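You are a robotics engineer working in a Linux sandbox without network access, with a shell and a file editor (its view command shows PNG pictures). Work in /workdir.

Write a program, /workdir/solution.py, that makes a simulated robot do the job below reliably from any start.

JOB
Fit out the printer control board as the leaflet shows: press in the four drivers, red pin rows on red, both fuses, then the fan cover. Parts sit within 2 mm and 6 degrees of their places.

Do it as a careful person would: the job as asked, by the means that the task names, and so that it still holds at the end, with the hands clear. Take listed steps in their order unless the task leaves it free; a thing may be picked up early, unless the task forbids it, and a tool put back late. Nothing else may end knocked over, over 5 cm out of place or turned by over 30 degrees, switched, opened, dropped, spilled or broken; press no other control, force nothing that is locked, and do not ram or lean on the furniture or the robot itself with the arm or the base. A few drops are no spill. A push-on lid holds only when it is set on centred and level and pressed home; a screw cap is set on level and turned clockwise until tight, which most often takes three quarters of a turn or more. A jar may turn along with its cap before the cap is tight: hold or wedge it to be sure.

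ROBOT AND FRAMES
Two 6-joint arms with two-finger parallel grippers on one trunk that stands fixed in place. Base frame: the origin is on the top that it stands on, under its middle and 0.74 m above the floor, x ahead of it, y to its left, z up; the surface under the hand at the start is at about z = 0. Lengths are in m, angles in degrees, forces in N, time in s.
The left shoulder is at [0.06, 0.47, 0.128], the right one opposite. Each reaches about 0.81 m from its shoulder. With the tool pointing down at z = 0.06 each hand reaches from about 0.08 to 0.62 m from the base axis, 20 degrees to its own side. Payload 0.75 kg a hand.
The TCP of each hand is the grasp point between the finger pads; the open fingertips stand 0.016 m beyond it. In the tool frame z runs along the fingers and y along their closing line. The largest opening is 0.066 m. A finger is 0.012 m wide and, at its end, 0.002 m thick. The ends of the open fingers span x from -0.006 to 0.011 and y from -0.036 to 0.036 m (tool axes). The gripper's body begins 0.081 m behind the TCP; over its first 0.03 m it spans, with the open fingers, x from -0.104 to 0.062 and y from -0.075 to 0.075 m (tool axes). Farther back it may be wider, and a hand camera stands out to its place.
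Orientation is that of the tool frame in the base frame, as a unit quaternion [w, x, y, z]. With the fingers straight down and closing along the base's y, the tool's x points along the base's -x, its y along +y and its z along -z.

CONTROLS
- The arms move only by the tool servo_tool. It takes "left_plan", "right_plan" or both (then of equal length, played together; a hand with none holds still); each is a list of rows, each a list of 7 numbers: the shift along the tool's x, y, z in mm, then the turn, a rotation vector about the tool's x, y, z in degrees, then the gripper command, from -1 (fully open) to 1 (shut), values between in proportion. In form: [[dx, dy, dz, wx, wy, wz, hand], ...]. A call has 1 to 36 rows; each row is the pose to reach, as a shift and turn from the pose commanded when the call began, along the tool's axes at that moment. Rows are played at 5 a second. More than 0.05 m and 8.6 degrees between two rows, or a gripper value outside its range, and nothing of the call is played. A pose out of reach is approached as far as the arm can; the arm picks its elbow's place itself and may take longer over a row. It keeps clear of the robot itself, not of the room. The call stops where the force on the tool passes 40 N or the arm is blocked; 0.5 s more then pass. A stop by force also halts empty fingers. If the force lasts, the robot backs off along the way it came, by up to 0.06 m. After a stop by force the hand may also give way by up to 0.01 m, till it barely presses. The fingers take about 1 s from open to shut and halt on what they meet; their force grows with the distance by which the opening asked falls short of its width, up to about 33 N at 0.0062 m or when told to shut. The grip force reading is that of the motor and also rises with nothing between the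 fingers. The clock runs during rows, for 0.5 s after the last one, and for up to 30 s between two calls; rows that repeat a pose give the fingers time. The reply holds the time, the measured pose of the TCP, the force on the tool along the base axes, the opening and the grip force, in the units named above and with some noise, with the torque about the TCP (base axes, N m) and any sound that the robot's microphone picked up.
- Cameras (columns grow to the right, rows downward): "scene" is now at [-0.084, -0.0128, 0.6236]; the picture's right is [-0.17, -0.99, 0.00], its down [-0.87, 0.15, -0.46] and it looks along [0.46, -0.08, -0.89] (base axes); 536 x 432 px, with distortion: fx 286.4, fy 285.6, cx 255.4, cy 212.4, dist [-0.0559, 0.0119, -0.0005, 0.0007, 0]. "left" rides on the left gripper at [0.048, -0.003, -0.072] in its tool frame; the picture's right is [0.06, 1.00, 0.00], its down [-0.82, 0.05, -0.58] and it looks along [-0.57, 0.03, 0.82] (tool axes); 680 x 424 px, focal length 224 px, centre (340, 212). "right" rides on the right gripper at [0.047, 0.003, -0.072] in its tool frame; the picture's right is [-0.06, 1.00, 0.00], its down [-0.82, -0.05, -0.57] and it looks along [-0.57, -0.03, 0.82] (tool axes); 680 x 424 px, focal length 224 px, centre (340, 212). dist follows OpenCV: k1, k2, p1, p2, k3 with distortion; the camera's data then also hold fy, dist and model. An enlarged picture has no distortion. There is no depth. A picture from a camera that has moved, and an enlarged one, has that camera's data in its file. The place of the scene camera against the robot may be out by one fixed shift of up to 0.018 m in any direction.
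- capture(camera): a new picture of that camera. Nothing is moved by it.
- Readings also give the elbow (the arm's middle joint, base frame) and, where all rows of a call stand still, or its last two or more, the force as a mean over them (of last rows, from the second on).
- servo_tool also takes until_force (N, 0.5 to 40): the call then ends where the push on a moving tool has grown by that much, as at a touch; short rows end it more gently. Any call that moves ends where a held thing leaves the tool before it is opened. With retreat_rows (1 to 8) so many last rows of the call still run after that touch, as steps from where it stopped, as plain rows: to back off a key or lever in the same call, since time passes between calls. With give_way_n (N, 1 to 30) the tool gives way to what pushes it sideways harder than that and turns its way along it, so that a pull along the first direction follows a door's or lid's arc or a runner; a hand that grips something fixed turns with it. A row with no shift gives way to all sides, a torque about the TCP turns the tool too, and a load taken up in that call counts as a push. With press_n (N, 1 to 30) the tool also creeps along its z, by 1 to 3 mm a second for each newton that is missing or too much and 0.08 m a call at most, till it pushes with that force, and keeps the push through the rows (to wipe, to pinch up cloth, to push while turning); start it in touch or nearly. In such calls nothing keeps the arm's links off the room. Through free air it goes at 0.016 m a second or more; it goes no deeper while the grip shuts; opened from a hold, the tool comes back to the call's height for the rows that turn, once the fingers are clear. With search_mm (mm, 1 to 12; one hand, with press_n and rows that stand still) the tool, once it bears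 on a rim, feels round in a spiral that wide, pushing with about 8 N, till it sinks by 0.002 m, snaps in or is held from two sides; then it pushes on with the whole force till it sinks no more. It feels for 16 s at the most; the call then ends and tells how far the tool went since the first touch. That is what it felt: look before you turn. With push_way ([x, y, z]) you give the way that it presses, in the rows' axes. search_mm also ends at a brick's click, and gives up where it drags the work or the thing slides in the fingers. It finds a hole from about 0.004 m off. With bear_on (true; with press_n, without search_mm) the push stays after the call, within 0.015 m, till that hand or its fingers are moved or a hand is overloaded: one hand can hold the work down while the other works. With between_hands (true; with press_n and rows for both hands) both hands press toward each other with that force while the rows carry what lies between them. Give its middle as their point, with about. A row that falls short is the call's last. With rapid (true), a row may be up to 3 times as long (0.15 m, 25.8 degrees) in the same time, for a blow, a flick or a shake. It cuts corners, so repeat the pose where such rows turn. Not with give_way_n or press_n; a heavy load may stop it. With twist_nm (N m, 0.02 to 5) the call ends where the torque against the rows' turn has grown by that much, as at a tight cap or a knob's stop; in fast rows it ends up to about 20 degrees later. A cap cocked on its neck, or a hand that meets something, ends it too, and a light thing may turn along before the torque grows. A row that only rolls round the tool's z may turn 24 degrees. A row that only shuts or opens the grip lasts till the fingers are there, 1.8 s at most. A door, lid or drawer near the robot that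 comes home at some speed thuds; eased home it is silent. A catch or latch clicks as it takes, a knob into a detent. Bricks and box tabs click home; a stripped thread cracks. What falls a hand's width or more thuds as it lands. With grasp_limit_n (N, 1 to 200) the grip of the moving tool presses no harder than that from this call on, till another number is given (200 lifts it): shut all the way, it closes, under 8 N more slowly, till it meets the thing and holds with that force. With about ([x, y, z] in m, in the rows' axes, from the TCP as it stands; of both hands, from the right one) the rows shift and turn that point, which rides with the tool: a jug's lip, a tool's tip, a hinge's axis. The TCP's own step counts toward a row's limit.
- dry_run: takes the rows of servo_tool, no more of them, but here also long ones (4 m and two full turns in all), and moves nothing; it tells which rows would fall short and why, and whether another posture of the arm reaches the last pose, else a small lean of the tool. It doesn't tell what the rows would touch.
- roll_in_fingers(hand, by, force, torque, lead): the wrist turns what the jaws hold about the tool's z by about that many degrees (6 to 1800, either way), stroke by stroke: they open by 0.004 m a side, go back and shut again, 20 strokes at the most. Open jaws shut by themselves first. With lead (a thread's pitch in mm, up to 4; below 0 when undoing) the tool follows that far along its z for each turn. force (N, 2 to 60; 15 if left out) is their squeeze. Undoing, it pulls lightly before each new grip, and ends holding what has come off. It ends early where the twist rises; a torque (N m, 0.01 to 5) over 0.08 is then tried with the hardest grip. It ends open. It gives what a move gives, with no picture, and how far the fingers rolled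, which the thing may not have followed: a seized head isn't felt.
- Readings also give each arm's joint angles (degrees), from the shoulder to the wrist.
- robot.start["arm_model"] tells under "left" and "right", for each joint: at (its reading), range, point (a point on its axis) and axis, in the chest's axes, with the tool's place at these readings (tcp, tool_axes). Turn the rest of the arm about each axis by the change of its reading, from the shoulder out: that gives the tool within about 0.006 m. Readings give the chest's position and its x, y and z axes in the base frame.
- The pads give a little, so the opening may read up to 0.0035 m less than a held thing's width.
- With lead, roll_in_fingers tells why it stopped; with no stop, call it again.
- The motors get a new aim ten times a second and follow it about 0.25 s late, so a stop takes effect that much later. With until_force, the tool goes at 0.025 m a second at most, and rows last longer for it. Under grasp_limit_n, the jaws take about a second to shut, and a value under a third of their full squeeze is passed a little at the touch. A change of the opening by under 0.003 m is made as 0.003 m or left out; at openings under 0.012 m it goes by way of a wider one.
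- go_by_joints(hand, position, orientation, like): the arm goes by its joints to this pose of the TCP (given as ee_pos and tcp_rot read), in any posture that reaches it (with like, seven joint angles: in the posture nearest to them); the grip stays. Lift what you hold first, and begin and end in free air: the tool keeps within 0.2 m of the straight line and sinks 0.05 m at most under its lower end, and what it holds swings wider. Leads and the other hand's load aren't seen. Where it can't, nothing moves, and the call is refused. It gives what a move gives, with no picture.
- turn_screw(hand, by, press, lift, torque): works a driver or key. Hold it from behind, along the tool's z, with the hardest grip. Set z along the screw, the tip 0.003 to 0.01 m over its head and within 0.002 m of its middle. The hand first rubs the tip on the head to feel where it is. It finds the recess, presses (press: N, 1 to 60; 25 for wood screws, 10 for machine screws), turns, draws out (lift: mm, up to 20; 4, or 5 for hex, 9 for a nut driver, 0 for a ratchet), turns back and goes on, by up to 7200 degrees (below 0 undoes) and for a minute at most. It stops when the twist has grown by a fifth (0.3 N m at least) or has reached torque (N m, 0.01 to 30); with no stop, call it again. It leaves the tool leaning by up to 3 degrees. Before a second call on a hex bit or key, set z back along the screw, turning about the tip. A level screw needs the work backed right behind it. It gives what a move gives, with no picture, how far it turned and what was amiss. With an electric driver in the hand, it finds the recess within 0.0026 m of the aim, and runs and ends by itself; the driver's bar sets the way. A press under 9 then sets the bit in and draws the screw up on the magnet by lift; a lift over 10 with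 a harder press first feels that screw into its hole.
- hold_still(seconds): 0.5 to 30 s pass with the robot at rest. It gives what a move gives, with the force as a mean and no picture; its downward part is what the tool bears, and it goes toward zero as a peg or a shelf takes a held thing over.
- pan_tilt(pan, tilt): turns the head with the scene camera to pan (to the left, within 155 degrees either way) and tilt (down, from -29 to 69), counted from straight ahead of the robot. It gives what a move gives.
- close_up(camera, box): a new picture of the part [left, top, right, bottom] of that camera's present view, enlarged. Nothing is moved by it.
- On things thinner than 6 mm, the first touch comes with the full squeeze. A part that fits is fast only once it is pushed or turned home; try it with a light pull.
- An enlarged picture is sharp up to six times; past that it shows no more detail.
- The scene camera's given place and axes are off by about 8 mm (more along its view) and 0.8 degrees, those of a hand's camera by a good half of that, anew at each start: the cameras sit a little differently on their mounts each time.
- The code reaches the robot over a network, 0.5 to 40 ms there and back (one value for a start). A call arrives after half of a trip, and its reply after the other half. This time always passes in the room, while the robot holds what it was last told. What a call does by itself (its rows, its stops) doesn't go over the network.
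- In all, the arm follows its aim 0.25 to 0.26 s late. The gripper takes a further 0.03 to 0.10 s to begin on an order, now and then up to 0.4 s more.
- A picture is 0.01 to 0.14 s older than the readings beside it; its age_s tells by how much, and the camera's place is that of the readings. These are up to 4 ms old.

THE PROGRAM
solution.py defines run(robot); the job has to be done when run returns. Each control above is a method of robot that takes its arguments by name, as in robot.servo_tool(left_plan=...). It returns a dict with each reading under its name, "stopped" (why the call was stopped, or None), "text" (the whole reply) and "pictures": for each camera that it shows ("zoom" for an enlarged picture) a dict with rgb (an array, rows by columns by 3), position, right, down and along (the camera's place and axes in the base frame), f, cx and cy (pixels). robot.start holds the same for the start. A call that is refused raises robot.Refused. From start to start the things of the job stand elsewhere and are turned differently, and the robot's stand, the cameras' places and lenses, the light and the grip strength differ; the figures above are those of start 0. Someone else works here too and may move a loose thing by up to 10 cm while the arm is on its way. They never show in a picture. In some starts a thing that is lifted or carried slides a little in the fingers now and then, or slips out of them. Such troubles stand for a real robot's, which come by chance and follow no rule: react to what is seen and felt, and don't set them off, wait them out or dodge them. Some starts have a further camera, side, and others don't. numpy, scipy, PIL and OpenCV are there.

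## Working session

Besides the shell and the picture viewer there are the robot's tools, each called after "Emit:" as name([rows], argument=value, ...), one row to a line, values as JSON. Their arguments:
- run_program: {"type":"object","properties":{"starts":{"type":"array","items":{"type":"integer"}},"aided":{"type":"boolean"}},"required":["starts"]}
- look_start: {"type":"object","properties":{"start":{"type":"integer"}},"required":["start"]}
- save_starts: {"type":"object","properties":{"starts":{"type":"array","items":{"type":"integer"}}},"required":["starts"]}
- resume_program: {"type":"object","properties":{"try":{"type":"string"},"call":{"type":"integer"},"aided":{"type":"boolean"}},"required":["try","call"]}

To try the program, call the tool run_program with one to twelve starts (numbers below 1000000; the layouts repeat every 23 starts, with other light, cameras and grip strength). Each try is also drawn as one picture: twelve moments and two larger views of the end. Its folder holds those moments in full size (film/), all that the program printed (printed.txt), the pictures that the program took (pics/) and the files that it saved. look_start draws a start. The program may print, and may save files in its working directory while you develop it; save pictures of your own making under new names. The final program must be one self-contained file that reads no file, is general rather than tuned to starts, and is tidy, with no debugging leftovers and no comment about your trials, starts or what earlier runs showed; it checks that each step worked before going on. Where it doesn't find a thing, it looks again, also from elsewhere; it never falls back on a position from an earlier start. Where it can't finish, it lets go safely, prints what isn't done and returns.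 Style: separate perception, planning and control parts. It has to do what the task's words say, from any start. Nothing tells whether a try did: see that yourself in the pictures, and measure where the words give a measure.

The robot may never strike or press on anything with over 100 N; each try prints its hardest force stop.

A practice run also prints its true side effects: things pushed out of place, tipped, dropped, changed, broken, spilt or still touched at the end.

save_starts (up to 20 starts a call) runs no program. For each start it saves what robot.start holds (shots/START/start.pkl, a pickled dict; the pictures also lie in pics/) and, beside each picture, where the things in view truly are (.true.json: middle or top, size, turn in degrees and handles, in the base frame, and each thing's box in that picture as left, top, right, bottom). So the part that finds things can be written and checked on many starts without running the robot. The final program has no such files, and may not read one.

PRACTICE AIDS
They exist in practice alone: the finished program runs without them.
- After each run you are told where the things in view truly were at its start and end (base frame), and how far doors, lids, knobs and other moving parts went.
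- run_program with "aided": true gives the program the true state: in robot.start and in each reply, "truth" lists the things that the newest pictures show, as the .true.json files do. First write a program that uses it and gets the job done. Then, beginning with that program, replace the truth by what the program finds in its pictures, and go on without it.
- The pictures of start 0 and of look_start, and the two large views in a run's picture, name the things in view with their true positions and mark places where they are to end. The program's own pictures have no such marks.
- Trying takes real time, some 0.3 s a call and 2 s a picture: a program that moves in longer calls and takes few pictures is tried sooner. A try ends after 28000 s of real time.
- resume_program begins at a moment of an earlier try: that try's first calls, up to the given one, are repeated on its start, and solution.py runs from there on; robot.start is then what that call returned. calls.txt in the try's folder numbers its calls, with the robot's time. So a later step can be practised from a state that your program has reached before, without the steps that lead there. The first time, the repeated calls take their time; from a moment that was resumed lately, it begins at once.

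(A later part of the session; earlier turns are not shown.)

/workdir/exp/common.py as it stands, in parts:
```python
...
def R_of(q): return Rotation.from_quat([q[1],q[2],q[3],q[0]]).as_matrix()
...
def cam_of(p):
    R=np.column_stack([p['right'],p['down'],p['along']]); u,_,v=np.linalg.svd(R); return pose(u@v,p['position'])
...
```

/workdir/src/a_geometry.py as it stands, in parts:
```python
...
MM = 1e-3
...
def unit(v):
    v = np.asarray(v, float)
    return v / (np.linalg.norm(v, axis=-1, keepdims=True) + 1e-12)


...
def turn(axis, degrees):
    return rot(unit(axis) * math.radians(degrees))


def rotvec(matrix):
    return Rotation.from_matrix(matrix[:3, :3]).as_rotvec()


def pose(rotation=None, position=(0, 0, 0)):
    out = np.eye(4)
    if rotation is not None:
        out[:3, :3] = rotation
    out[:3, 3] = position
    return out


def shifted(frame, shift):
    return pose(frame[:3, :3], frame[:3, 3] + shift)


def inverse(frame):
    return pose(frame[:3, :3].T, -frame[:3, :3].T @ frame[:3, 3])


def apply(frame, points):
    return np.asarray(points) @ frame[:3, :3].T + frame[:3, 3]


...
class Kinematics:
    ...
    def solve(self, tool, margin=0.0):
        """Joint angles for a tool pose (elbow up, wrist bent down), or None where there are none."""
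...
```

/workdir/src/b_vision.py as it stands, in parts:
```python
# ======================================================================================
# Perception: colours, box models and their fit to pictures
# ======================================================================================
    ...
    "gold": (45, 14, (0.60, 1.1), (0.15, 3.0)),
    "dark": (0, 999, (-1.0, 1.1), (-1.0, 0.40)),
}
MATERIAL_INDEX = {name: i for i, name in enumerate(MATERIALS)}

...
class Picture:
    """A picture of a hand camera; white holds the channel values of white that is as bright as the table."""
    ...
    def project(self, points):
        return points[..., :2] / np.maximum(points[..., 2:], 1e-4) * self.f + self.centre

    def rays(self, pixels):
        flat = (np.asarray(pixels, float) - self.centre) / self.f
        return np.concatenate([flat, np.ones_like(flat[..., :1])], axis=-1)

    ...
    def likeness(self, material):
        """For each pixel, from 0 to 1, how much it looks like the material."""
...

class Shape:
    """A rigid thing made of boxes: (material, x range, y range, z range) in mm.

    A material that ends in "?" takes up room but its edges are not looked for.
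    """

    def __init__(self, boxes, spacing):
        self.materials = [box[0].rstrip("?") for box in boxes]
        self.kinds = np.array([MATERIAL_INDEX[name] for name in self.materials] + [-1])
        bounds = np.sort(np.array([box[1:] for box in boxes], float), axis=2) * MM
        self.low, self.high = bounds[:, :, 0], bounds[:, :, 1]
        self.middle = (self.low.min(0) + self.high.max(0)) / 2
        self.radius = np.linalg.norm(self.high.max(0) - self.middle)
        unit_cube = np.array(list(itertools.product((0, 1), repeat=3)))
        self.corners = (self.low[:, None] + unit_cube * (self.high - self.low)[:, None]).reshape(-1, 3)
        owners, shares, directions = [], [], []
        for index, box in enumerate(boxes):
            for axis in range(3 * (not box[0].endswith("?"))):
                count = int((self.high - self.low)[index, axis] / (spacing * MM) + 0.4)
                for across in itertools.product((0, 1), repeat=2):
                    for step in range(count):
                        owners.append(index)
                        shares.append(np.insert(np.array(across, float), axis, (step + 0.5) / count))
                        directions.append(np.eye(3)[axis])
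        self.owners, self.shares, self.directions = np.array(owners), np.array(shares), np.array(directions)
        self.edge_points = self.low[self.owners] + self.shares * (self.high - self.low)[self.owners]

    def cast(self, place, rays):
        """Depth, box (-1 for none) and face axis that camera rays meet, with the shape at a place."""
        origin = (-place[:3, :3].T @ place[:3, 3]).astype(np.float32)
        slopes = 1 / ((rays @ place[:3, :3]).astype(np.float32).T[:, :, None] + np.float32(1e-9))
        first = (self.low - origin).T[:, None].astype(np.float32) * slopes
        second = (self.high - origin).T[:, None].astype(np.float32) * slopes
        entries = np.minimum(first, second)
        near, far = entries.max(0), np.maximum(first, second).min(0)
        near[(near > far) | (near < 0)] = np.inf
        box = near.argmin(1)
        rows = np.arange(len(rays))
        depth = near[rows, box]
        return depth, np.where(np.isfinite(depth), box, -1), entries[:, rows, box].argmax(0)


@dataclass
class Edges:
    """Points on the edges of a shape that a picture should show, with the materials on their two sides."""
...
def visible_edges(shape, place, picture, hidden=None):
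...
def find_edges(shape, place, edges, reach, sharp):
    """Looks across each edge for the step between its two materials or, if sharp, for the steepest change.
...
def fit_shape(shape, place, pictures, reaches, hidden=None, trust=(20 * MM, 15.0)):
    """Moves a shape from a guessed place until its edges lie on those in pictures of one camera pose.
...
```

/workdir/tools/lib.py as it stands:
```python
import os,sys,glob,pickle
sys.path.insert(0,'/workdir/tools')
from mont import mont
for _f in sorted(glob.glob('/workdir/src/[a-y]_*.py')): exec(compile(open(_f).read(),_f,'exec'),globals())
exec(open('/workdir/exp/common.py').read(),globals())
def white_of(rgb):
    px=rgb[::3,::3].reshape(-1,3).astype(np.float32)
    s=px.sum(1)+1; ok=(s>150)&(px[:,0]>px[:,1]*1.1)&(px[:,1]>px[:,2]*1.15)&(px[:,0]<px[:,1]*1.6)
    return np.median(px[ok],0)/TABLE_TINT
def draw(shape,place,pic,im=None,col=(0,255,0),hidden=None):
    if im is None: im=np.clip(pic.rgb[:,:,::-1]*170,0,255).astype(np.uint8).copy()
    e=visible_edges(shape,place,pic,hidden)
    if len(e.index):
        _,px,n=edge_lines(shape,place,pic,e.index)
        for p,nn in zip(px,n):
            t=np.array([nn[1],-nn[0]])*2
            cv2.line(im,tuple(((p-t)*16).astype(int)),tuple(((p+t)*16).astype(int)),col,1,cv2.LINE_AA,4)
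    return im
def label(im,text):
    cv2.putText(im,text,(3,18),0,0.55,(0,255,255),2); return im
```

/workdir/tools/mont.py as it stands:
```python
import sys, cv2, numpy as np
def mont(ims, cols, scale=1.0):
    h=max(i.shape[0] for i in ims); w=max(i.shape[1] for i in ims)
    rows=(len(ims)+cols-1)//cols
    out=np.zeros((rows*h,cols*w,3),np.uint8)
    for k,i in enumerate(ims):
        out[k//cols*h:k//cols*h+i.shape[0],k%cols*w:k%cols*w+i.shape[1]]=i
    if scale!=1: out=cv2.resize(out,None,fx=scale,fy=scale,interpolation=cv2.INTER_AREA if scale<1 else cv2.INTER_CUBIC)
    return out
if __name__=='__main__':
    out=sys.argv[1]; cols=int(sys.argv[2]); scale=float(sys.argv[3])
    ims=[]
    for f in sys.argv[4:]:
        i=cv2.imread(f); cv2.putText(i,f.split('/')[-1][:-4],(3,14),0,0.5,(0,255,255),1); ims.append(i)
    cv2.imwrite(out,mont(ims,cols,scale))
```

```bash
cd /workdir; cat >> src/b_vision.py <<'EOF'

def scan(shape, places, picture, cell, leeway):
    """Slides the shape's coloured silhouette, at each of some places, over the picture by up to leeway (m).

    Returns (score, place) pairs, the best first. A score is the area (mm^2) that fits less that which does not.
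    """
    depth = apply(places[0], shape.middle)[2]
    zoom = min(depth / (cell * picture.f), 1.0)
    pad = int((leeway + 2 * shape.radius) * picture.f * zoom / depth) + 2
    size = np.maximum(np.round(picture.size * zoom).astype(int), 1)
    zoom = size / picture.size
    gains = {}
    for material in set(shape.materials) - {"dark"}:
        gain = picture.likeness(material) - 0.35 - 0.25 * picture.likeness("table") + 0.2 * picture.likeness("dark")
        gains[MATERIAL_INDEX[material]] = np.pad(cv2.resize(gain, tuple(size), interpolation=cv2.INTER_AREA), pad)
    slack = int(leeway * picture.f * zoom[0] / depth) + 1
    results = []
    for place in places:
        corners = (picture.project(apply(place, shape.corners)) + 0.5) * zoom - 0.5
        low = np.maximum(np.floor(corners.min(0)).astype(int), slack - pad)
        high = np.minimum(np.ceil(corners.max(0)).astype(int) + 1, size + pad - slack)
        if np.any(high <= low):
            continue
        grid = np.stack(np.meshgrid(np.arange(low[0], high[0]), np.arange(low[1], high[1])), axis=-1)
        kinds = shape.kinds[shape.cast(place, picture.rays((grid.reshape(-1, 2) + 0.5) / zoom - 0.5))[1]]
        window = tuple(slice(low[i] + pad - slack, high[i] + pad + slack) for i in (1, 0))
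        total = sum(cv2.matchTemplate(gain[window], (kinds == kind).reshape(grid.shape[:2]).astype(np.float32),
                                      cv2.TM_CCORR) for kind, gain in gains.items())
        row, column = np.unravel_index(total.argmax(), total.shape)
        middle = apply(place, shape.middle)
        moved = picture.rays(picture.project(middle) + (np.array([column, row]) - slack) / zoom) * middle[2]
        area = (middle[2] / (picture.f * zoom[0] * MM)) ** 2
        results.append((float(total[row, column]) * area, shifted(place, moved - middle)))
    return sorted(results, key=lambda result: -result[0])

EOF
cat > tools/ba.py <<'EOF'
exec(open('/workdir/tools/lib.py').read())
def bundle(make,params,free,obs,spacing,reaches,hidden=None):
    """obs: list of dict(pics,place). Refines params and the places together."""
    for reach in reaches:
        sh=Shape(make(params),spacing)
        def pts(p):
            b=np.sort(np.array([x[1:] for x in make(p)],float),axis=2)*MM
            return b[sh.owners,:,0]+sh.shares*(b[sh.owners,:,1]-b[sh.owners,:,0])
        dP=np.stack([(pts({**params,k:params[k]+0.01})-sh.edge_points)/0.01 for k in free],-1)
        H=np.eye(len(free))*1e-2; g=np.zeros(len(free)); allr=[]
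        for o in obs:
            f=fit_shape(sh,o['place'],o['pics'],[reach,reach],o.get('hidden')); o['place']=T=f.place; o['fit']=f
            J=[];r=[];w=[]
            for pic in o['pics']:
                e=visible_edges(sh,T,pic,o.get('hidden'))
                if len(e.index)<6: continue
                px,n,wt=find_edges(sh,T,e,reach,reach<=0.6*MM)
                P=apply(T,sh.edge_points[e.index]); flat=P[:,:2]/P[:,2:]
                m=np.sum((pic.rays(px)[:,:2]-flat)*n,1)*P[:,2]
                G=np.column_stack([n,-np.sum(flat*n,1)])
                sp=np.maximum(0.35*reach,0.6*P[:,2]/pic.f)
                J.append(np.hstack([G,np.cross(P-apply(T,sh.middle),G),np.einsum('ni,nik->nk',G@T[:3,:3],dP[e.index])])); r.append(m); w.append(wt/(1+(m/sp)**2)**2/(3*sp)**2)
            if not J: continue
            J=np.vstack(J);r=np.concatenate(r);w=np.concatenate(w); allr.append(np.abs(r))
            A=J.T@(J*w[:,None]); b=J.T@(w*r); K=np.linalg.solve(A[:6,:6]+np.eye(6),A[:6,6:])
            H+=A[6:,6:]-A[6:,:6]@K; g+=b[6:]-K.T@b[:6]
        d=np.linalg.solve(H,g)
        for k,v in zip(free,d): params[k]+=v
        print('reach',reach/MM,'median miss',np.median(np.concatenate(allr))/MM,'step',np.abs(d).max())
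    sd=np.sqrt(np.diag(np.linalg.inv(H)))
    print(', '.join(f'{k}={params[k]:.2f}({s:.2f})' for k,s in zip(free,sd)))
    return params
EOF
cat > /tmp/t.py <<'EOF'
exec(open('/workdir/tools/ba.py').read())
def make(p):
    g=lambda k:p[k]
    P=type('P',(),p)
    zp=P.zp
    b=[('metal',(-P.px+P.pcx,P.px+P.pcx),(-P.py+P.pcy,P.py+P.pcy),(0,P.pz)),('dark',(P.bx0,P.bx1),(-P.by,P.by),(zp-1.6,zp))]
    for i,m in enumerate(('white','white','purple','green')):
        y=(1.5-i)*P.pitch
        b.append((m,(P.lx0,P.lx1),(y-P.ly+P.lcy,y+P.ly+P.lcy),(zp,zp+0.02)))
        b.append(('dark?',(P.sx-P.sl-2,P.sx+P.sl+2),(y-P.ri+0.01,y+P.ri-0.01),(zp,P.sz)))
        b.append(('red',(P.sx-P.sl,P.sx+P.sl),(y+P.ri,y+P.ro),(P.sz-0.02,P.sz)))
        b.append(('blue',(P.sx-P.sl,P.sx+P.sl),(y-P.ri,y-P.ro),(P.sz-0.02,P.sz)))
        b.append(('white',(P.cx0,P.cx1),(y-P.cy,y+P.cy),(zp,P.cz)))
    b.append(('green',(P.tx0,P.tx1),(P.ty0,P.ty1),(zp,P.tz)))
    for y in (P.f1,P.f2):
        b.append(('dark',(P.fx-P.fw,P.fx+P.fw),(y-P.fl,y+P.fl),(zp,P.fz)))
    return b
params=dict(px=62,py=94,pcx=0,pcy=0,pz=4,zp=9,bx0=-52,bx1=52,by=75,pitch=32,lx0=-8.5,lx1=2.2,ly=9,lcy=0,sx=19.3,sl=10,ri=7.5,ro=10,sz=17,cx0=44,cx1=50,cy=6,cz=14,tx0=-48.5,tx1=-38.5,ty0=-65,ty1=-47,tz=19,f1=44,f2=4,fx=-33,fw=4,fl=10.5,fz=17)
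L=pickle.load(open('data/board0.pkl','rb'))
W={s:white_of(np.vstack([l['full']['rgb'] for l in L if l['side']==s])) for s in ('left','right')}; print(W)
sh=Shape(make(params),3)
obs=[]
t0=time.time()
for l in L:
    full=Picture(l['full'],W[l['side']]); pics=[Picture(z,W[l['side']]) for z in l['zooms']]
    C=cam_of(l['full'])
    pl=[inverse(C)@pose(turn(Z,a),[0.322,-0.028,0]) for a in (-6,-3,0,3,6)]
    sc=scan(sh,pl,full,2.5*MM,40*MM)
    f=fit_shape(sh,sc[0][1],[full],np.array([8,6,4,3,2])*MM)
    f=fit_shape(sh,f.place,pics,np.array([2,1.5,1,1])*MM)
    Bw=C@f.place
    print(l['side'],round(sc[0][0]),round(f.quality,2),f.count,Bw[:3,3]*1000,np.degrees(rotvec(Bw)))
    obs.append(dict(pics=pics,place=f.place,full=full))
print(time.time()-t0)
cv2.imwrite('v/a.png',mont([draw(sh,o['place'],o['pics'][0]) for o in obs[:24:2]],3,0.7))
pickle.dump([o['place'] for o in obs],open('/tmp/places.pkl','wb'))
EOF
python3 /tmp/t.py
```

```text
{'left': array([165.  , 156.63, 148.33], dtype=float32), 'right': array([160.  , 153.01, 143.33], dtype=float32)}
right 3176 0.32 583 [308.42 -30.85   2.89] [-0.46 -2.55  1.13]
right 1932 0.4 158 [317.7  -25.01   7.55] [-0.7  -5.56  1.38]
right 1820 0.33 478 [315.79 -32.35   3.76] [-0.25 -2.41  1.05]
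right 2780 0.37 215 [307.22 -25.59   4.49] [-0.18 -3.05  2.11]
right 1355 0.46 789 [303.1  -27.49   5.97] [-0.18 -0.22  2.08]
right 1001 0.41 196 [312.95 -35.84  -1.19] [-1.12 -2.52  1.04]
right 2615 0.37 239 [308.37 -32.67   4.7 ] [-0.4  -1.15  1.63]
right 1480 0.41 195 [318.82 -32.47  -1.16] [-0.9  -4.29  0.84]
right 3724 0.36 305 [311.15 -30.99   1.33] [-1.03 -3.44  0.49]
right 3276 0.42 344 [311.53 -27.26   4.78] [-0.19 -2.35  1.46]
right 4472 0.38 300 [314.85 -31.27   4.77] [-0.28 -2.33  1.17]
right 2544 0.36 285 [317.39 -28.62   7.05] [-0.58 -2.28  1.2 ]
right 3086 0.4 324 [311.8  -34.71  -7.38] [-1.3  -1.79  0.92]
right 3641 0.41 317 [308.21 -22.85  10.9 ] [ 0.38 -2.62  1.9 ]
right 3681 0.53 452 [315.37 -34.81  -1.74] [-1.52 -1.81  0.92]
right 2808 0.4 327 [310.73 -26.33   9.14] [-0.08 -2.2   1.27]
right 4476 0.4 322 [317.12 -31.28   1.83] [-0.57 -3.71  0.45]
left 2926 0.41 776 [308.48 -27.87   1.2 ] [ 0.99 -2.91 -0.12]
left 1329 0.5 208 [316.41 -32.21   2.94] [ 1.22 -6.2  -0.33]
left 5838 0.37 843 [314.77 -26.64   0.87] [ 1.29 -2.53 -0.11]
left 1272 0.49 202 [307.31 -31.     2.68] [ 0.62 -2.9  -0.76]
left 966 0.21 440 [310.63 -32.66  -2.78] [ 5.33 -3.8   4.24]
left 3297 0.38 276 [307.92 -26.34  -6.43] [ 1.55 -3.09 -1.18]
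left 4444 0.26 190 [308.02 -26.16  -1.21] [ 5.69 -2.58 -1.25]
left 1688 0.22 139 [321.83 -19.66  -3.32] [ 4.09  2.13 -1.41]
left 2527 0.36 298 [310.68 -24.57  -1.82] [ 2.39 -7.14  0.25]
left 2969 0.4 324 [311.46 -31.2    2.06] [-0.57 -1.91 -1.42]
left 3936 0.43 346 [317.21 -24.51   1.56] [ 1.1  -1.05 -0.25]
left 3050 0.4 314 [321.45 -26.97   3.75] [ 2.04 -2.67 -0.28]
left 2590 0.4 307 [310.55 -20.66 -13.44] [ 2.87 -3.   -0.9 ]
left 2654 0.38 306 [305.01 -34.88  16.75] [-0.62 -2.75 -1.52]
left 2838 0.47 405 [316.52 -20.71 -11.88] [ 2.32 -1.44 -0.28]
left 3330 0.24 202 [311.54 -29.47   8.61] [ 0.21 -2.32 -0.44]
left 3441 0.38 329 [321.48 -23.26  -1.02] [ 1.72 -1.81  0.7 ]
10.06281065940857
```

View /workdir/v/a.png

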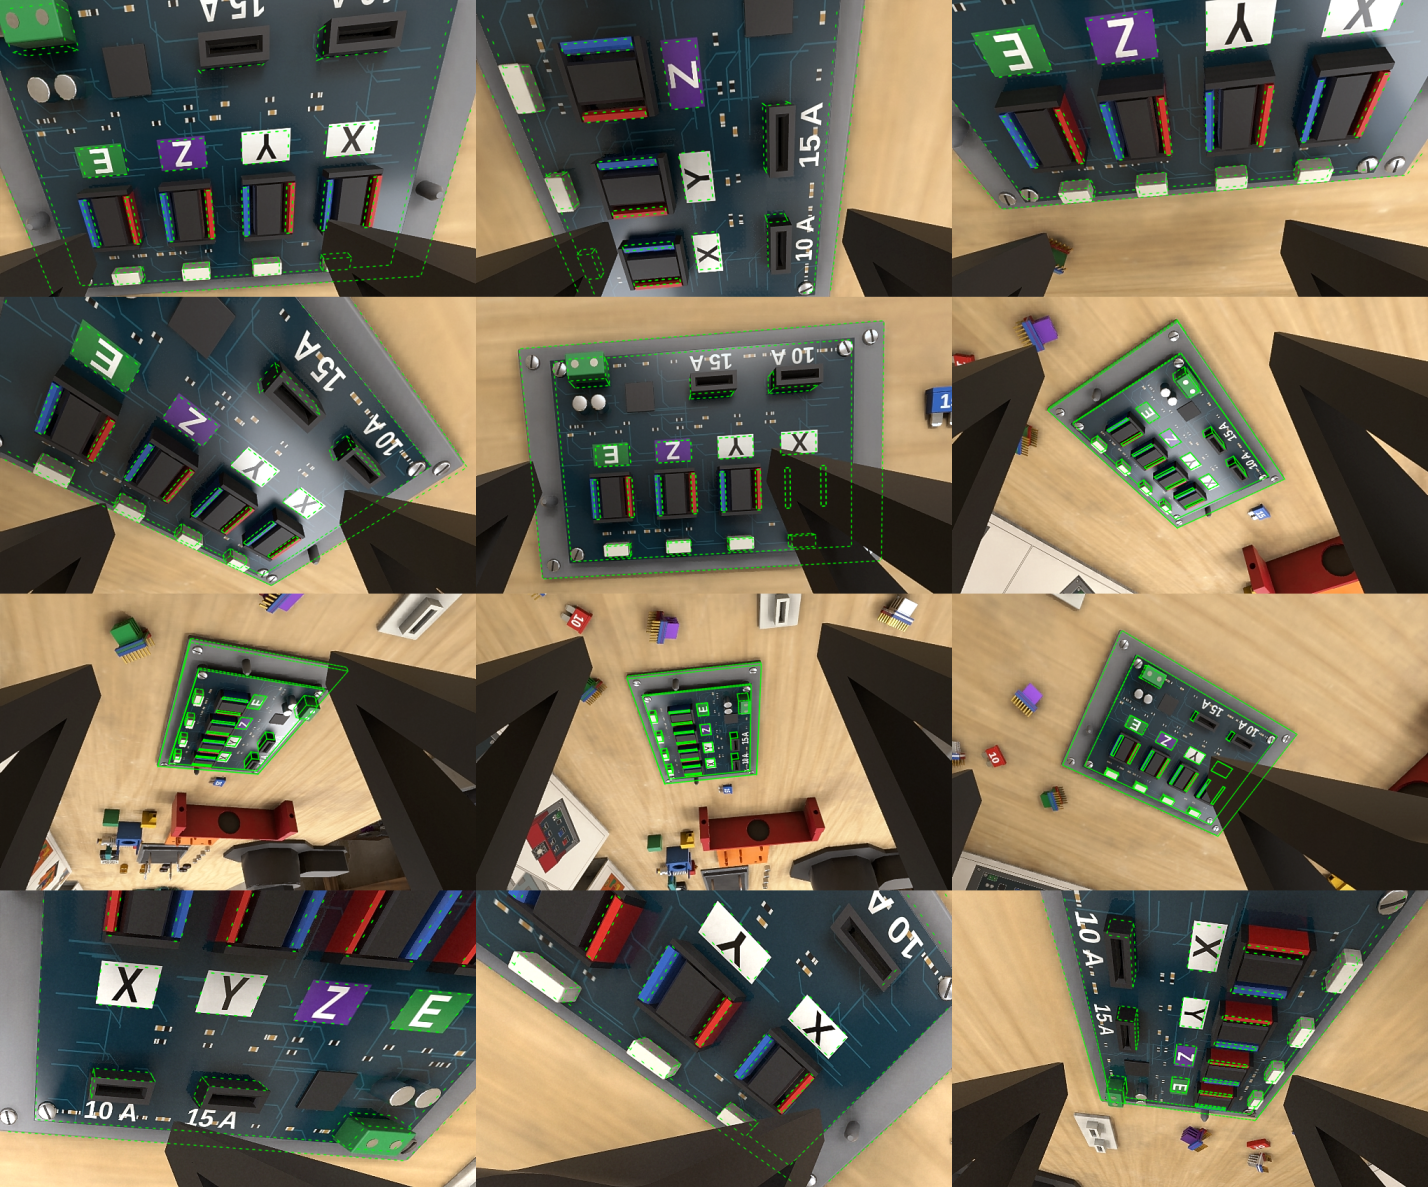

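```bash
cd /workdir; python3 - <<'EOF'
s=open('src/b_vision.py').read()
a=s.index('class Shape:'); b=s.index('@dataclass\nclass Edges')
s=s[:a]+'''class Shape:
    """A rigid thing made of blocks: (material, x range, y range, z range) in mm.

    Two more ranges give x and y at the second z, for a block that tapers. A material that ends
    in "?" takes up room, but its edges are not looked for.
    """

    FACES = [(0, 3, 1, 2), (4, 7, 6, 5), (0, 5, 4, 1), (2, 7, 3, 6), (0, 6, 2, 4), (1, 7, 5, 3)]
    EDGES = [(a, a | bit) for bit in (1, 2, 4) for a in range(8) if not a & bit]

    def __init__(self, blocks, spacing):
        self.materials = [block[0].rstrip("?") for block in blocks]
        self.kinds = np.array([MATERIAL_INDEX[name] for name in self.materials] + [-1])
        self.blocks = np.array([self.block_corners(*block[1:]) for block in blocks]) * MM
        self.corners = self.blocks.reshape(-1, 3)
        self.middle = (self.corners.min(0) + self.corners.max(0)) / 2
        self.radius = np.linalg.norm(self.corners - self.middle, axis=1).max()
        quads = self.blocks[:, self.FACES] / MM
        normals = unit(np.cross(quads[:, :, 1] - quads[:, :, 0], quads[:, :, 3] - quads[:, :, 2]))
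        normals *= np.sign(np.sum(normals * (quads.mean(2) - quads.mean((1, 2))[:, None]), -1, keepdims=True))
        self.normals = normals.transpose(1, 0, 2).astype(np.float32)
        self.offsets = np.sum(normals * quads.mean(2), -1).T * MM
        spots = [(index, a, b, (step + 0.5) / count)
                 for index, block in enumerate(blocks) if not block[0].endswith("?") for a, b in self.EDGES
                 for count in [int(np.linalg.norm(self.blocks[index, a] - self.blocks[index, b]) / spacing / MM + 0.4)]
                 for step in range(count)]
        self.owners, self.starts, self.ends, self.shares = map(np.array, zip(*spots))
        spans = self.blocks[self.owners, self.ends] - self.blocks[self.owners, self.starts]
        self.edge_points = self.blocks[self.owners, self.starts] + self.shares[:, None] * spans
        self.directions = unit(spans)

    @staticmethod
    def block_corners(xs, ys, zs, far_xs=None, far_ys=None):
        levels = ((xs, ys), (far_xs or xs, far_ys or ys))
        return [(levels[k][0][i], levels[k][1][j], zs[k]) for i in (0, 1) for j in (0, 1) for k in (0, 1)]

    def cast(self, place, rays):
        """Depth, block (-1 for none) and face that camera rays meet, with the shape at a place."""
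        origin = -place[:3, :3].T @ place[:3, 3]
        rates = (rays @ place[:3, :3]).astype(np.float32) @ self.normals.transpose(0, 2, 1) + np.float32(1e-9)
        depths = (self.offsets - self.normals @ origin).astype(np.float32)[:, None] / rates
        entries = np.where(rates < 0, depths, np.float32(-1))
        near = entries.max(0)
        near[(near > np.where(rates < 0, np.float32(9), depths).min(0)) | (near < 0)] = np.inf
        block = near.argmin(1)
        rows = np.arange(len(rays))
        depth = near[rows, block]
        return depth, np.where(np.isfinite(depth), block, -1), entries[:, rows, block].argmax(0)

    def hides(self, place, points):
        """Which of these points (camera frame) the shape stands in front of."""
        return self.cast(place, points)[0] < 0.995


'''+s[b:]
s=s.replace("box_a","block_a").replace("box_b","block_b")
s=s.replace('''    "dark": (0, 999, (-1.0, 1.1), (-1.0, 0.40)),
''','''    "dark": (0, 999, (-1.0, 1.1), (-1.0, 0.40)),
    "finger": (0, 999, (-1.0, 1.1), (-1.0, 0.42)),
''')
s=s.replace("colours, box models","colours, block models")
open('src/b_vision.py','w').write(s)
s=open('tools/ba.py').read()
s=s.replace("""            b=np.sort(np.array([x[1:] for x in make(p)],float),axis=2)*MM
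            return b[sh.owners,:,0]+sh.shares*(b[sh.owners,:,1]-b[sh.owners,:,0])""","""            b=np.array([Shape.block_corners(*x[1:]) for x in make(p)])*MM
            return b[sh.owners,sh.starts]+sh.shares[:,None]*(b[sh.owners,sh.ends]-b[sh.owners,sh.starts])""")
s=s.replace("o.get('hidden')); o['place']","o.get('hidden'),o.get('trust',(0.02,15))); o['place']")
s=s.replace("K=np.linalg.solve(A[:6,:6]+np.eye(6),A[:6,6:])","tr=o.get('trust',(1,60)); K=np.linalg.solve(A[:6,:6]+np.diag([tr[0]**-2]*3+[np.radians(tr[1])**-2]*3),A[:6,6:])")
open('tools/ba.py','w').write(s)
EOF
cat > /tmp/t.py <<'EOF'
exec(open('/workdir/tools/ba.py').read())
import json
# finger tip corners in tool frame, from every start's open-hand pictures (given camera pose)
rows=[]
ims=[]
for s in range(0,23,4):
    d=pickle.load(open(f'shots/{s}/start.pkl','rb'))
    for side in ('left','right'):
        T=pose(R_of(d[side+'_tcp_rot']),d[side+'_ee_pos']); M=inverse(T)@cam_of(d['pictures'][side])
        print(s,side,M[:3,3]*1000,np.round(M[:3,:3].T.ravel(),3).tolist())
L=pickle.load(open('data/views0.pkl','rb'))
l=L[20]; M=inverse(l['meas'])@cam_of(l['full'])
def bp(u,v,y):
    d=M[:3,:3]@np.array([(u-340)/224.4,(v-212)/224.4,1]); return (M[:3,3]+d*(y-M[1,3])/d[1])*1000
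im=cv2.resize(l['full']['rgb'][130:330,140:540,::-1],None,fx=3,fy=3,interpolation=cv2.INTER_CUBIC)
im=(255*(im/255.)**0.5).astype(np.uint8); cv2.imwrite('v/a.png',im)
for u,v,y in ((254,188,-.033),(248,167,-.033),(165,424,-.033),(417,178,.033),(420,158,.033),(525,424,.033)): print(bp(u,v,y))
EOF
python3 /tmp/t.py
```

```text
0 left [ 47.94  -2.37 -72.74] [0.058, 0.998, -0.002, -0.817, 0.046, -0.575, -0.574, 0.035, 0.818]
0 right [ 47.08   2.72 -72.45] [-0.062, 0.998, -0.002, -0.817, -0.052, -0.574, -0.573, -0.033, 0.819]
4 left [ 46.68  -3.71 -72.76] [0.062, 0.998, -0.0, -0.816, 0.051, -0.576, -0.575, 0.036, 0.818]
4 right [ 47.78   2.97 -72.34] [-0.058, 0.998, 0.001, -0.817, -0.047, -0.575, -0.574, -0.034, 0.818]
8 left [ 46.39  -2.36 -73.14] [0.06, 0.998, 0.001, -0.817, 0.05, -0.575, -0.574, 0.034, 0.818]
8 right [ 47.43   2.51 -72.44] [-0.06, 0.998, -0.001, -0.817, -0.049, -0.575, -0.574, -0.034, 0.818]
12 left [ 48.44  -2.78 -72.46] [0.058, 0.998, 0.002, -0.818, 0.049, -0.574, -0.573, 0.032, 0.819]
12 right [ 47.43   3.22 -72.14] [-0.06, 0.998, 0.002, -0.818, -0.048, -0.574, -0.572, -0.036, 0.819]
16 left [ 46.88  -1.97 -72.75] [0.059, 0.998, -0.0, -0.817, 0.048, -0.575, -0.574, 0.034, 0.818]
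16 right [ 47.37   2.71 -72.25] [-0.06, 0.998, 0.001, -0.817, -0.048, -0.575, -0.574, -0.035, 0.818]
20 left [ 46.59  -2.16 -73.33] [0.058, 0.998, -0.002, -0.817, 0.047, -0.575, -0.574, 0.035, 0.818]
20 right [ 49.26   2.71 -71.12] [-0.06, 0.998, -0.002, -0.817, -0.051, -0.575, -0.574, -0.033, 0.818]
[  7.22 -33.     5.04]
[ 15.74 -33.     5.63]
[ -6.45 -33.   -60.35]
[ 2.82 33.   14.24]
[11.7  33.   14.25]
[ -8.94  33.   -60.74]
```

View /workdir/v/a.png

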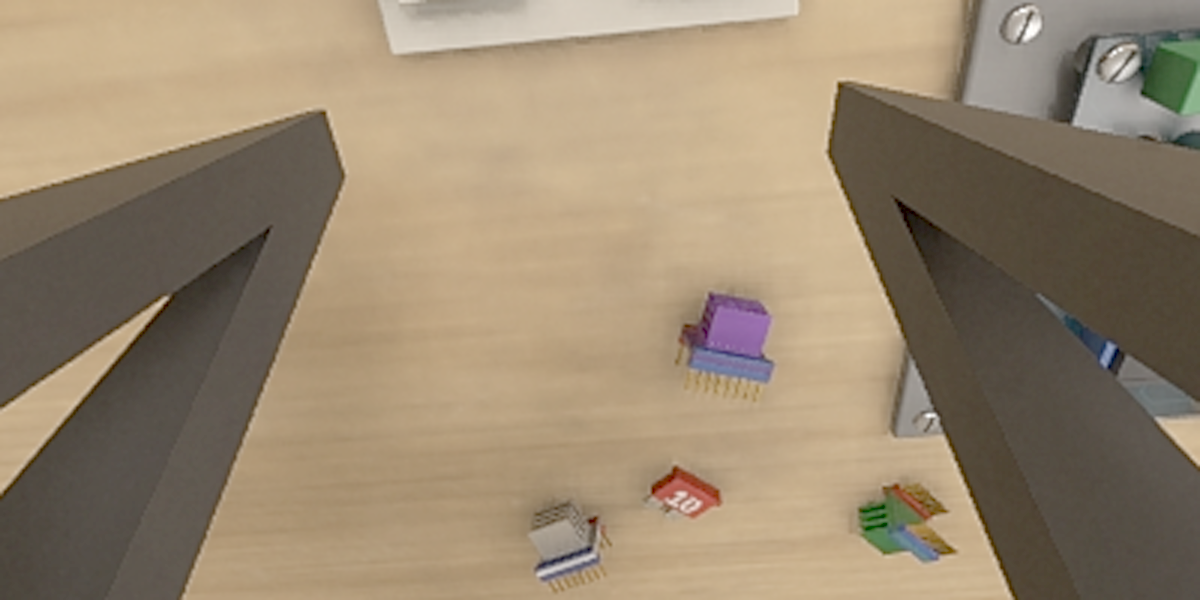

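```bash
cd /workdir; cat > /tmp/t.py <<'EOF'
exec(open('/workdir/tools/ba.py').read())
L=pickle.load(open('data/board0.pkl','rb'))
print(np.array([(inverse(l['meas'])@cam_of(l['full']))[:3,3]*1000 for l in L[:17:2]]).T)
def make(p):
    P=type('P',(),p)
    return [('finger',(P.x0,P.x1),(s*P.w,s*(P.w+P.t)),(P.zt,P.zt-40),(P.X0,P.X1),(s*(P.w+P.dw),s*(P.w+P.T))) for s in (-1,1)]
params=dict(x0=-1,x1=8.5,w=33.0,t=2,zt=16,X0=-9,X1=16,dw=0,T=12)
obs=[]
sh=Shape(make(params),1.0)
def hid(pts): return np.zeros(len(pts),bool)
for s in range(23):
    d=pickle.load(open(f'shots/{s}/start.pkl','rb'))
    for side in ('left','right'):
        p=d['pictures'][side]; pic=Picture(p,white_of(p['rgb']))
        M=inverse(pose(R_of(d[side+'_tcp_rot']),d[side+'_ee_pos']))@cam_of(p)
        T=inverse(M)
        # coarse: from the two top corners
        best=None
        for dx,dy,dz in itertools.product((-6,0,6),(-5,0,5),(0,)):
            f=fit_shape(sh,shifted(T,np.array([dy,dx,dz])*MM),[pic],np.array([4,3,2,1,1])*MM,None,(0.01,0.3))
            if best is None or f.quality>best.quality: best=f
        obs.append(dict(pics=[pic],place=best.place,M=M,trust=(0.01,0.15),side=side))
cv2.imwrite('v/a.png',mont([label(draw(sh,o['place'],o['pics'][0])[100:330,120:560].copy(),str(i)) for i,o in enumerate(obs[:12])],3,1))
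pickle.dump([(o['place'],o['M']) for o in obs],open('/tmp/fplaces.pkl','wb'))
E=np.array([apply(o['M']@o['place'],[0.004,0,0.016]) for o in obs])*1000; print(E.mean(0),E.std(0))
EOF
python3 /tmp/t.py
```

```text
[[ 47.39  47.11  47.2   47.25  47.23  47.28  47.35  47.14  47.25]
 [  2.8    2.71   3.11   2.82   2.95   2.66   2.68   2.54   2.84]
 [-72.19 -72.03 -72.06 -72.04 -72.09 -72.25 -72.36 -72.13 -72.22]]
[ 4.85 -0.31 15.53] [3.53 2.74 4.25]
```

View /workdir/v/a.png

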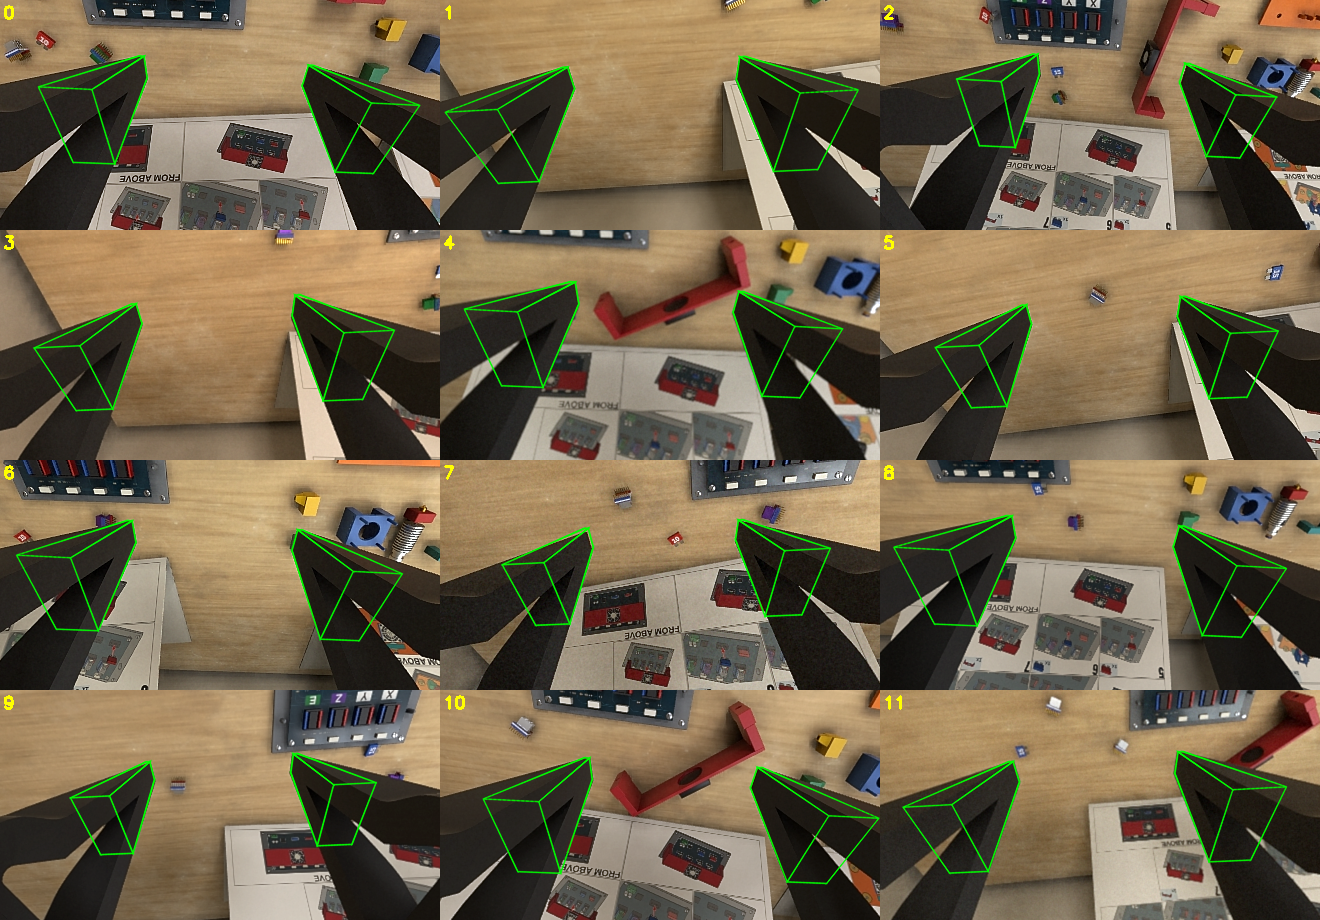

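```bash
cd /workdir; cat > /tmp/t.py <<'EOF'
exec(open('/workdir/tools/ba.py').read())
def make(p):
    P=type('P',(),p); k=0.75
    e=lambda a,b:b+(b-a)*k
    return [b for s in (-1,1) for b in [('finger',(P.x0,P.x1),(s*P.w,s*(P.w+P.t)),(P.zt,P.zt-40),(P.X0,P.X1),(s*(P.w+P.dw),s*(P.w+P.T))),
       ('finger?',(P.X0,P.X1),(s*(P.w+P.dw),s*(P.w+P.T)),(P.zt-40,P.zt-70),(e(P.x0,P.X0),e(P.x1,P.X1)),(s*e(P.w,P.w+P.dw),s*e(P.w+P.t,P.w+P.T)))]]
params=dict(x0=-0.5,x1=9,w=33.0,t=2,zt=16,X0=-8.5,X1=16.5,dw=0,T=12)
obs=[]; pl=pickle.load(open('/tmp/fplaces.pkl','rb')); i=0
for s in range(23):
    d=pickle.load(open(f'shots/{s}/start.pkl','rb'))
    for side in ('left','right'):
        p=d['pictures'][side]; pic=Picture(p,white_of(p['rgb']))
        T,M=pl[i]; i+=1
        obs.append(dict(pics=[pic],place=pose(inverse(M)[:3,:3],T[:3,3]),M=M,trust=(0.01,0.05),side=side))
bundle(make,params,['x1','t','X0','X1','T'],obs,1.0,np.array([2,1.5,1,1,.6,.6,.6])*MM)
sh=Shape(make(params),1)
E=np.array([apply(o['M']@o['place'],[0.004,0,0.016]) for o in obs])*1000; print(E.mean(0),E.std(0),[round(o['fit'].quality,2) for o in obs])
cv2.imwrite('v/a.png',mont([cv2.resize(draw(sh,o['place'],o['pics'][0])[120:300,160:520],None,fx=2,fy=2) for i,o in enumerate(obs[:4])],2,1))
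EOF
python3 /tmp/t.py
cat > /tmp/board.py <<'EOF'
exec(open('/workdir/tools/ba.py').read())
def fingers(o):
    w=o/2
    return [b for s in (-1,1) for b in [('finger?',(-2,10),(s*(w-.5),s*(w+3)),(17,-54),(-16,24),(s*(w-.5),s*(w+24)))]]
def make(p):
    P=type('P',(),p)
    zp=P.zp
    b=[('metal',(-P.px+P.pcx,P.px+P.pcx),(-P.py+P.pcy,P.py+P.pcy),(P.p0,P.pz)),('dark',(P.bx0,P.bx1),(-P.by,P.by),(zp-1.6,zp))]
    for i,m in enumerate(('white','white','purple','green')):
        y=(1.5-i)*P.pitch
        b.append((m,(P.lx0,P.lx1),(y-P.ly+P.lcy,y+P.ly+P.lcy),(zp,zp+0.02)))
        b.append(('dark?',(P.sx-P.sl-3,P.sx+P.sl+3),(y-P.rb+0.01,y+P.rb-0.01),(zp,P.sz-1.3)))
        for e in (-1,1): b.append(('dark?',(P.sx+e*P.sl,P.sx+e*(P.sl+2.5)),(y-P.ro,y+P.ro),(zp,P.sz)))
        for m,s in (('red',1),('blue',-1)):
            b.append((m,(P.sx-P.sl,P.sx+P.sl),(y+s*P.rb,y+s*P.ro),(P.sz-1.2,P.sz),(P.sx-P.sl,P.sx+P.sl),(y+s*P.ri,y+s*P.ro)))
            b.append((m+'?',(P.sx-P.sl,P.sx+P.sl),(y+s*P.rb,y+s*P.ro),(zp,P.sz-1.2)))
        b.append(('white',(P.cx0,P.cx1),(y-P.cy,y+P.cy),(zp,P.cz)))
    b.append(('green',(P.tx0,P.tx1),(P.ty0,P.ty1),(zp,P.tz)))
    for y in (P.f1,P.f2):
        b.append(('dark',(P.fx-P.fw,P.fx+P.fw),(y-P.fl,y+P.fl),(zp,P.fz)))
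    return b
params=dict(px=62,py=94,p0=0,pcx=0,pcy=0,pz=4,zp=9,bx0=-52,bx1=52,by=75,pitch=32,lx0=-8.5,lx1=2.2,ly=9,lcy=0,sx=19.3,sl=10.4,ri=8.5,rb=7.3,ro=10,sz=17.5,cx0=44,cx1=50,cy=6,cz=14,tx0=-48.5,tx1=-38.5,ty0=-65,ty1=-47,tz=19,f1=44,f2=4,fx=-34,fw=4,fl=10.5,fz=17)
L=pickle.load(open('data/board0.pkl','rb')); pl=pickle.load(open('/tmp/places.pkl','rb')); fp=pickle.load(open('/tmp/fplaces.pkl','rb'))
W={s:white_of(np.vstack([l['full']['rgb'] for l in L if l['side']==s])) for s in ('left','right')}
F=Shape([('finger',)+b[1:] for b in fingers(66)],20)
obs=[]
for l,T in zip(L,pl):
    fT=fp[0 if l['side']=='left' else 1][0]
    obs.append(dict(pics=[Picture(z,W[l['side']]) for z in l['zooms']],place=T,hidden=lambda p,fT=fT:F.hides(fT,p)))
sh=Shape(make(params),3)
for o in obs: o['place']=fit_shape(sh,o['place'],o['pics'],np.array([4,3,2,2])*MM,o['hidden']).place
free=[k for k in params if k not in('pitch','zp','pcx','p0')]
bundle(make,params,free,obs,2.0,np.array([2,2,1.5,1,1,.6,.6,.5,.4,.4])*MM)
sh=Shape(make(params),1.5)
print([round(o['fit'].quality,2) for o in obs])
cv2.imwrite('v/b.png',mont([draw(sh,obs[i]['place'],obs[i]['pics'][j]) for i,j in ((0,3),(2,1),(4,1),(19,3))],2,1))
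pickle.dump([o['place'] for o in obs],open('/tmp/places2.pkl','wb'))
EOF
time python3 /tmp/board.py
```

```text
reach 2.0 median miss 0.6249999999953035 step 6.687325418058963
reach 1.5 median miss 0.3461061093437464 step 1.2698787831540823
reach 1.0 median miss 0.24672018145221752 step 0.8538007326531013
reach 1.0 median miss 0.21337524676469716 step 0.6929724655864553
reach 2.0 median miss 1.1969630938423075 step 0.9226111658560342
reach 2.0 median miss 0.85465797036335 step 0.5537440359679136
reach 1.5 median miss 0.6562499999950727 step 0.3478537750972568
reach 1.0 median miss 0.562499999997653 step 0.2080727588278969
reach 1.0 median miss 0.5264329705233188 step 0.1300754289436551Traceback (most recent call last):
  File "/tmp/t.py", line 15, in <module>
    bundle(make,params,['x1','t','X0','X1','T'],obs,1.0,np.array([2,1.5,1,1,.6,.6,.6])*MM)
    ~~~~~~^^^^^^^^^^^^^^^^^^^^^^^^^^^^^^^^^^^^^^^^^^^^^^^^^^^^^^^^^^^^^^^^^^^^^^^^^^^^^^^^
  File "<string>", line 12, in bundle
  File "/workdir/src/b_vision.py", line 210, in fit_shape
    found = [find_edges(shape, place, edges, reach, reach <= 0.6 * MM) for edges in views]
             ~~~~~~~~~~^^^^^^^^^^^^^^^^^^^^^^^^^^^^^^^^^^^^^^^^^^^^^^^
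  File "/workdir/src/b_vision.py", line 180, in find_edges
    fitting = np.where(edges.before == edges.after, 0.5 * sides[0][:, 3:20], 0.15 + response)
ValueError: operands could not be broadcast together with shapes (272,) (272,17) (272,17) 
Traceback (most recent call last):
  File "/tmp/board.py", line 33, in <module>
    bundle(make,params,free,obs,2.0,np.array([2,2,1.5,1,1,.6,.6,.5,.4,.4])*MM)
    ~~~~~~^^^^^^^^^^^^^^^^^^^^^^^^^^^^^^^^^^^^^^^^^^^^^^^^^^^^^^^^^^^^^^^^^^^^
  File "<string>", line 12, in bundle
  File "/workdir/src/b_vision.py", line 210, in fit_shape
    found = [find_edges(shape, place, edges, reach, reach <= 0.6 * MM) for edges in views]
             ~~~~~~~~~~^^^^^^^^^^^^^^^^^^^^^^^^^^^^^^^^^^^^^^^^^^^^^^^
  File "/workdir/src/b_vision.py", line 180, in find_edges
    fitting = np.where(edges.before == edges.after, 0.5 * sides[0][:, 3:20], 0.15 + response)
ValueError: operands could not be broadcast together with shapes (837,) (837,17) (837,17) 

real	0m5.756s
user	0m8.389s
sys	0m0.636s
```

View /workdir/v/b.png

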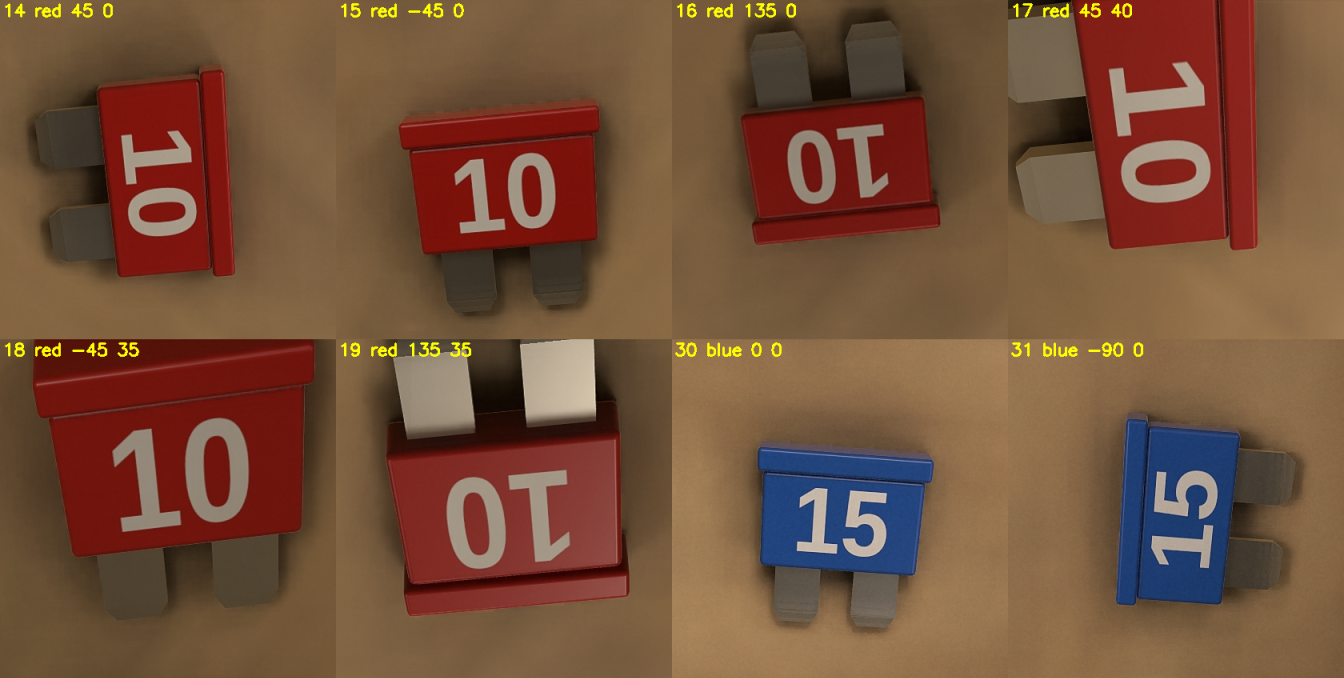

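```bash
cd /workdir; sed -i 's/fitting = np.where(edges.before == edges.after, /fitting = np.where((edges.before == edges.after)[:, None], /' src/b_vision.py; python3 /tmp/t.py | tail -3; time python3 /tmp/board.py | tail -5
```

```text
reach 0.6 median miss 0.14163422084854427 step 0.4346077823837889
x1=9.35(0.13), t=0.64(0.35), X0=-7.49(0.12), X1=17.69(0.17), T=17.34(0.52)
[ 3.88 -0.22 15.69] [3.8  2.89 4.72] [0.93, 0.77, 0.66, 0.92, 0.88, 0.97, 0.88, 0.66, 0.92, 0.9, 0.82, 0.97, 0.95, 0.95, 0.88, 0.77, 0.97, 0.88, 0.98, 0.92, 0.99, 1.0, 0.6, 0.95, 0.91, 0.76, 0.98, 0.97, 0.93, 0.85, 0.66, 0.97, 0.98, 0.86, 0.94, 0.93, 0.75, 0.94, 0.91, 0.83, 0.93, 0.8, 0.96, 0.95, 1.0, 0.93]
reach 0.5 median miss 0.12638913968320187 step 0.11368905267298526
reach 0.4 median miss 0.11737461895392008 step 0.09014321114191155
reach 0.4 median miss 0.11522911438605915 step 0.09092152614886104
px=61.70(0.05), py=93.71(0.06), pcy=0.09(0.04), pz=1.78(0.06), bx0=-51.72(0.06), bx1=51.81(0.06), by=74.74(0.04), lx0=-9.60(0.04), lx1=1.62(0.04), ly=9.11(0.01), lcy=-0.05(0.02), sx=17.79(0.06), sl=10.23(0.04), ri=7.57(0.04), rb=7.08(0.04), ro=9.91(0.02), sz=17.53(0.04), cx0=42.16(0.04), cx1=48.12(0.08), cy=6.21(0.03), cz=15.72(0.07), tx0=-49.89(0.09), tx1=-40.07(0.07), ty0=-64.00(0.12), ty1=-46.10(0.08), tz=19.69(0.12), f1=44.62(0.13), f2=4.54(0.14), fx=-33.93(0.06), fw=4.11(0.04), fl=10.41(0.11), fz=17.23(0.16)
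[0.75, 0.74, 0.72, 0.78, 0.7, 0.71, 0.69, 0.78, 0.76, 0.48, 0.48, 0.58, 0.63, 0.59, 0.66, 0.65, 0.63, 0.86, 0.82, 0.81, 0.84, 0.36, 0.78, 0.42, 0.32, 0.83, 0.61, 0.78, 0.82, 0.52, 0.59, 0.72, 0.7, 0.87]
real	0m9.641s
user	0m16.092s
sys	0m0.614s
```

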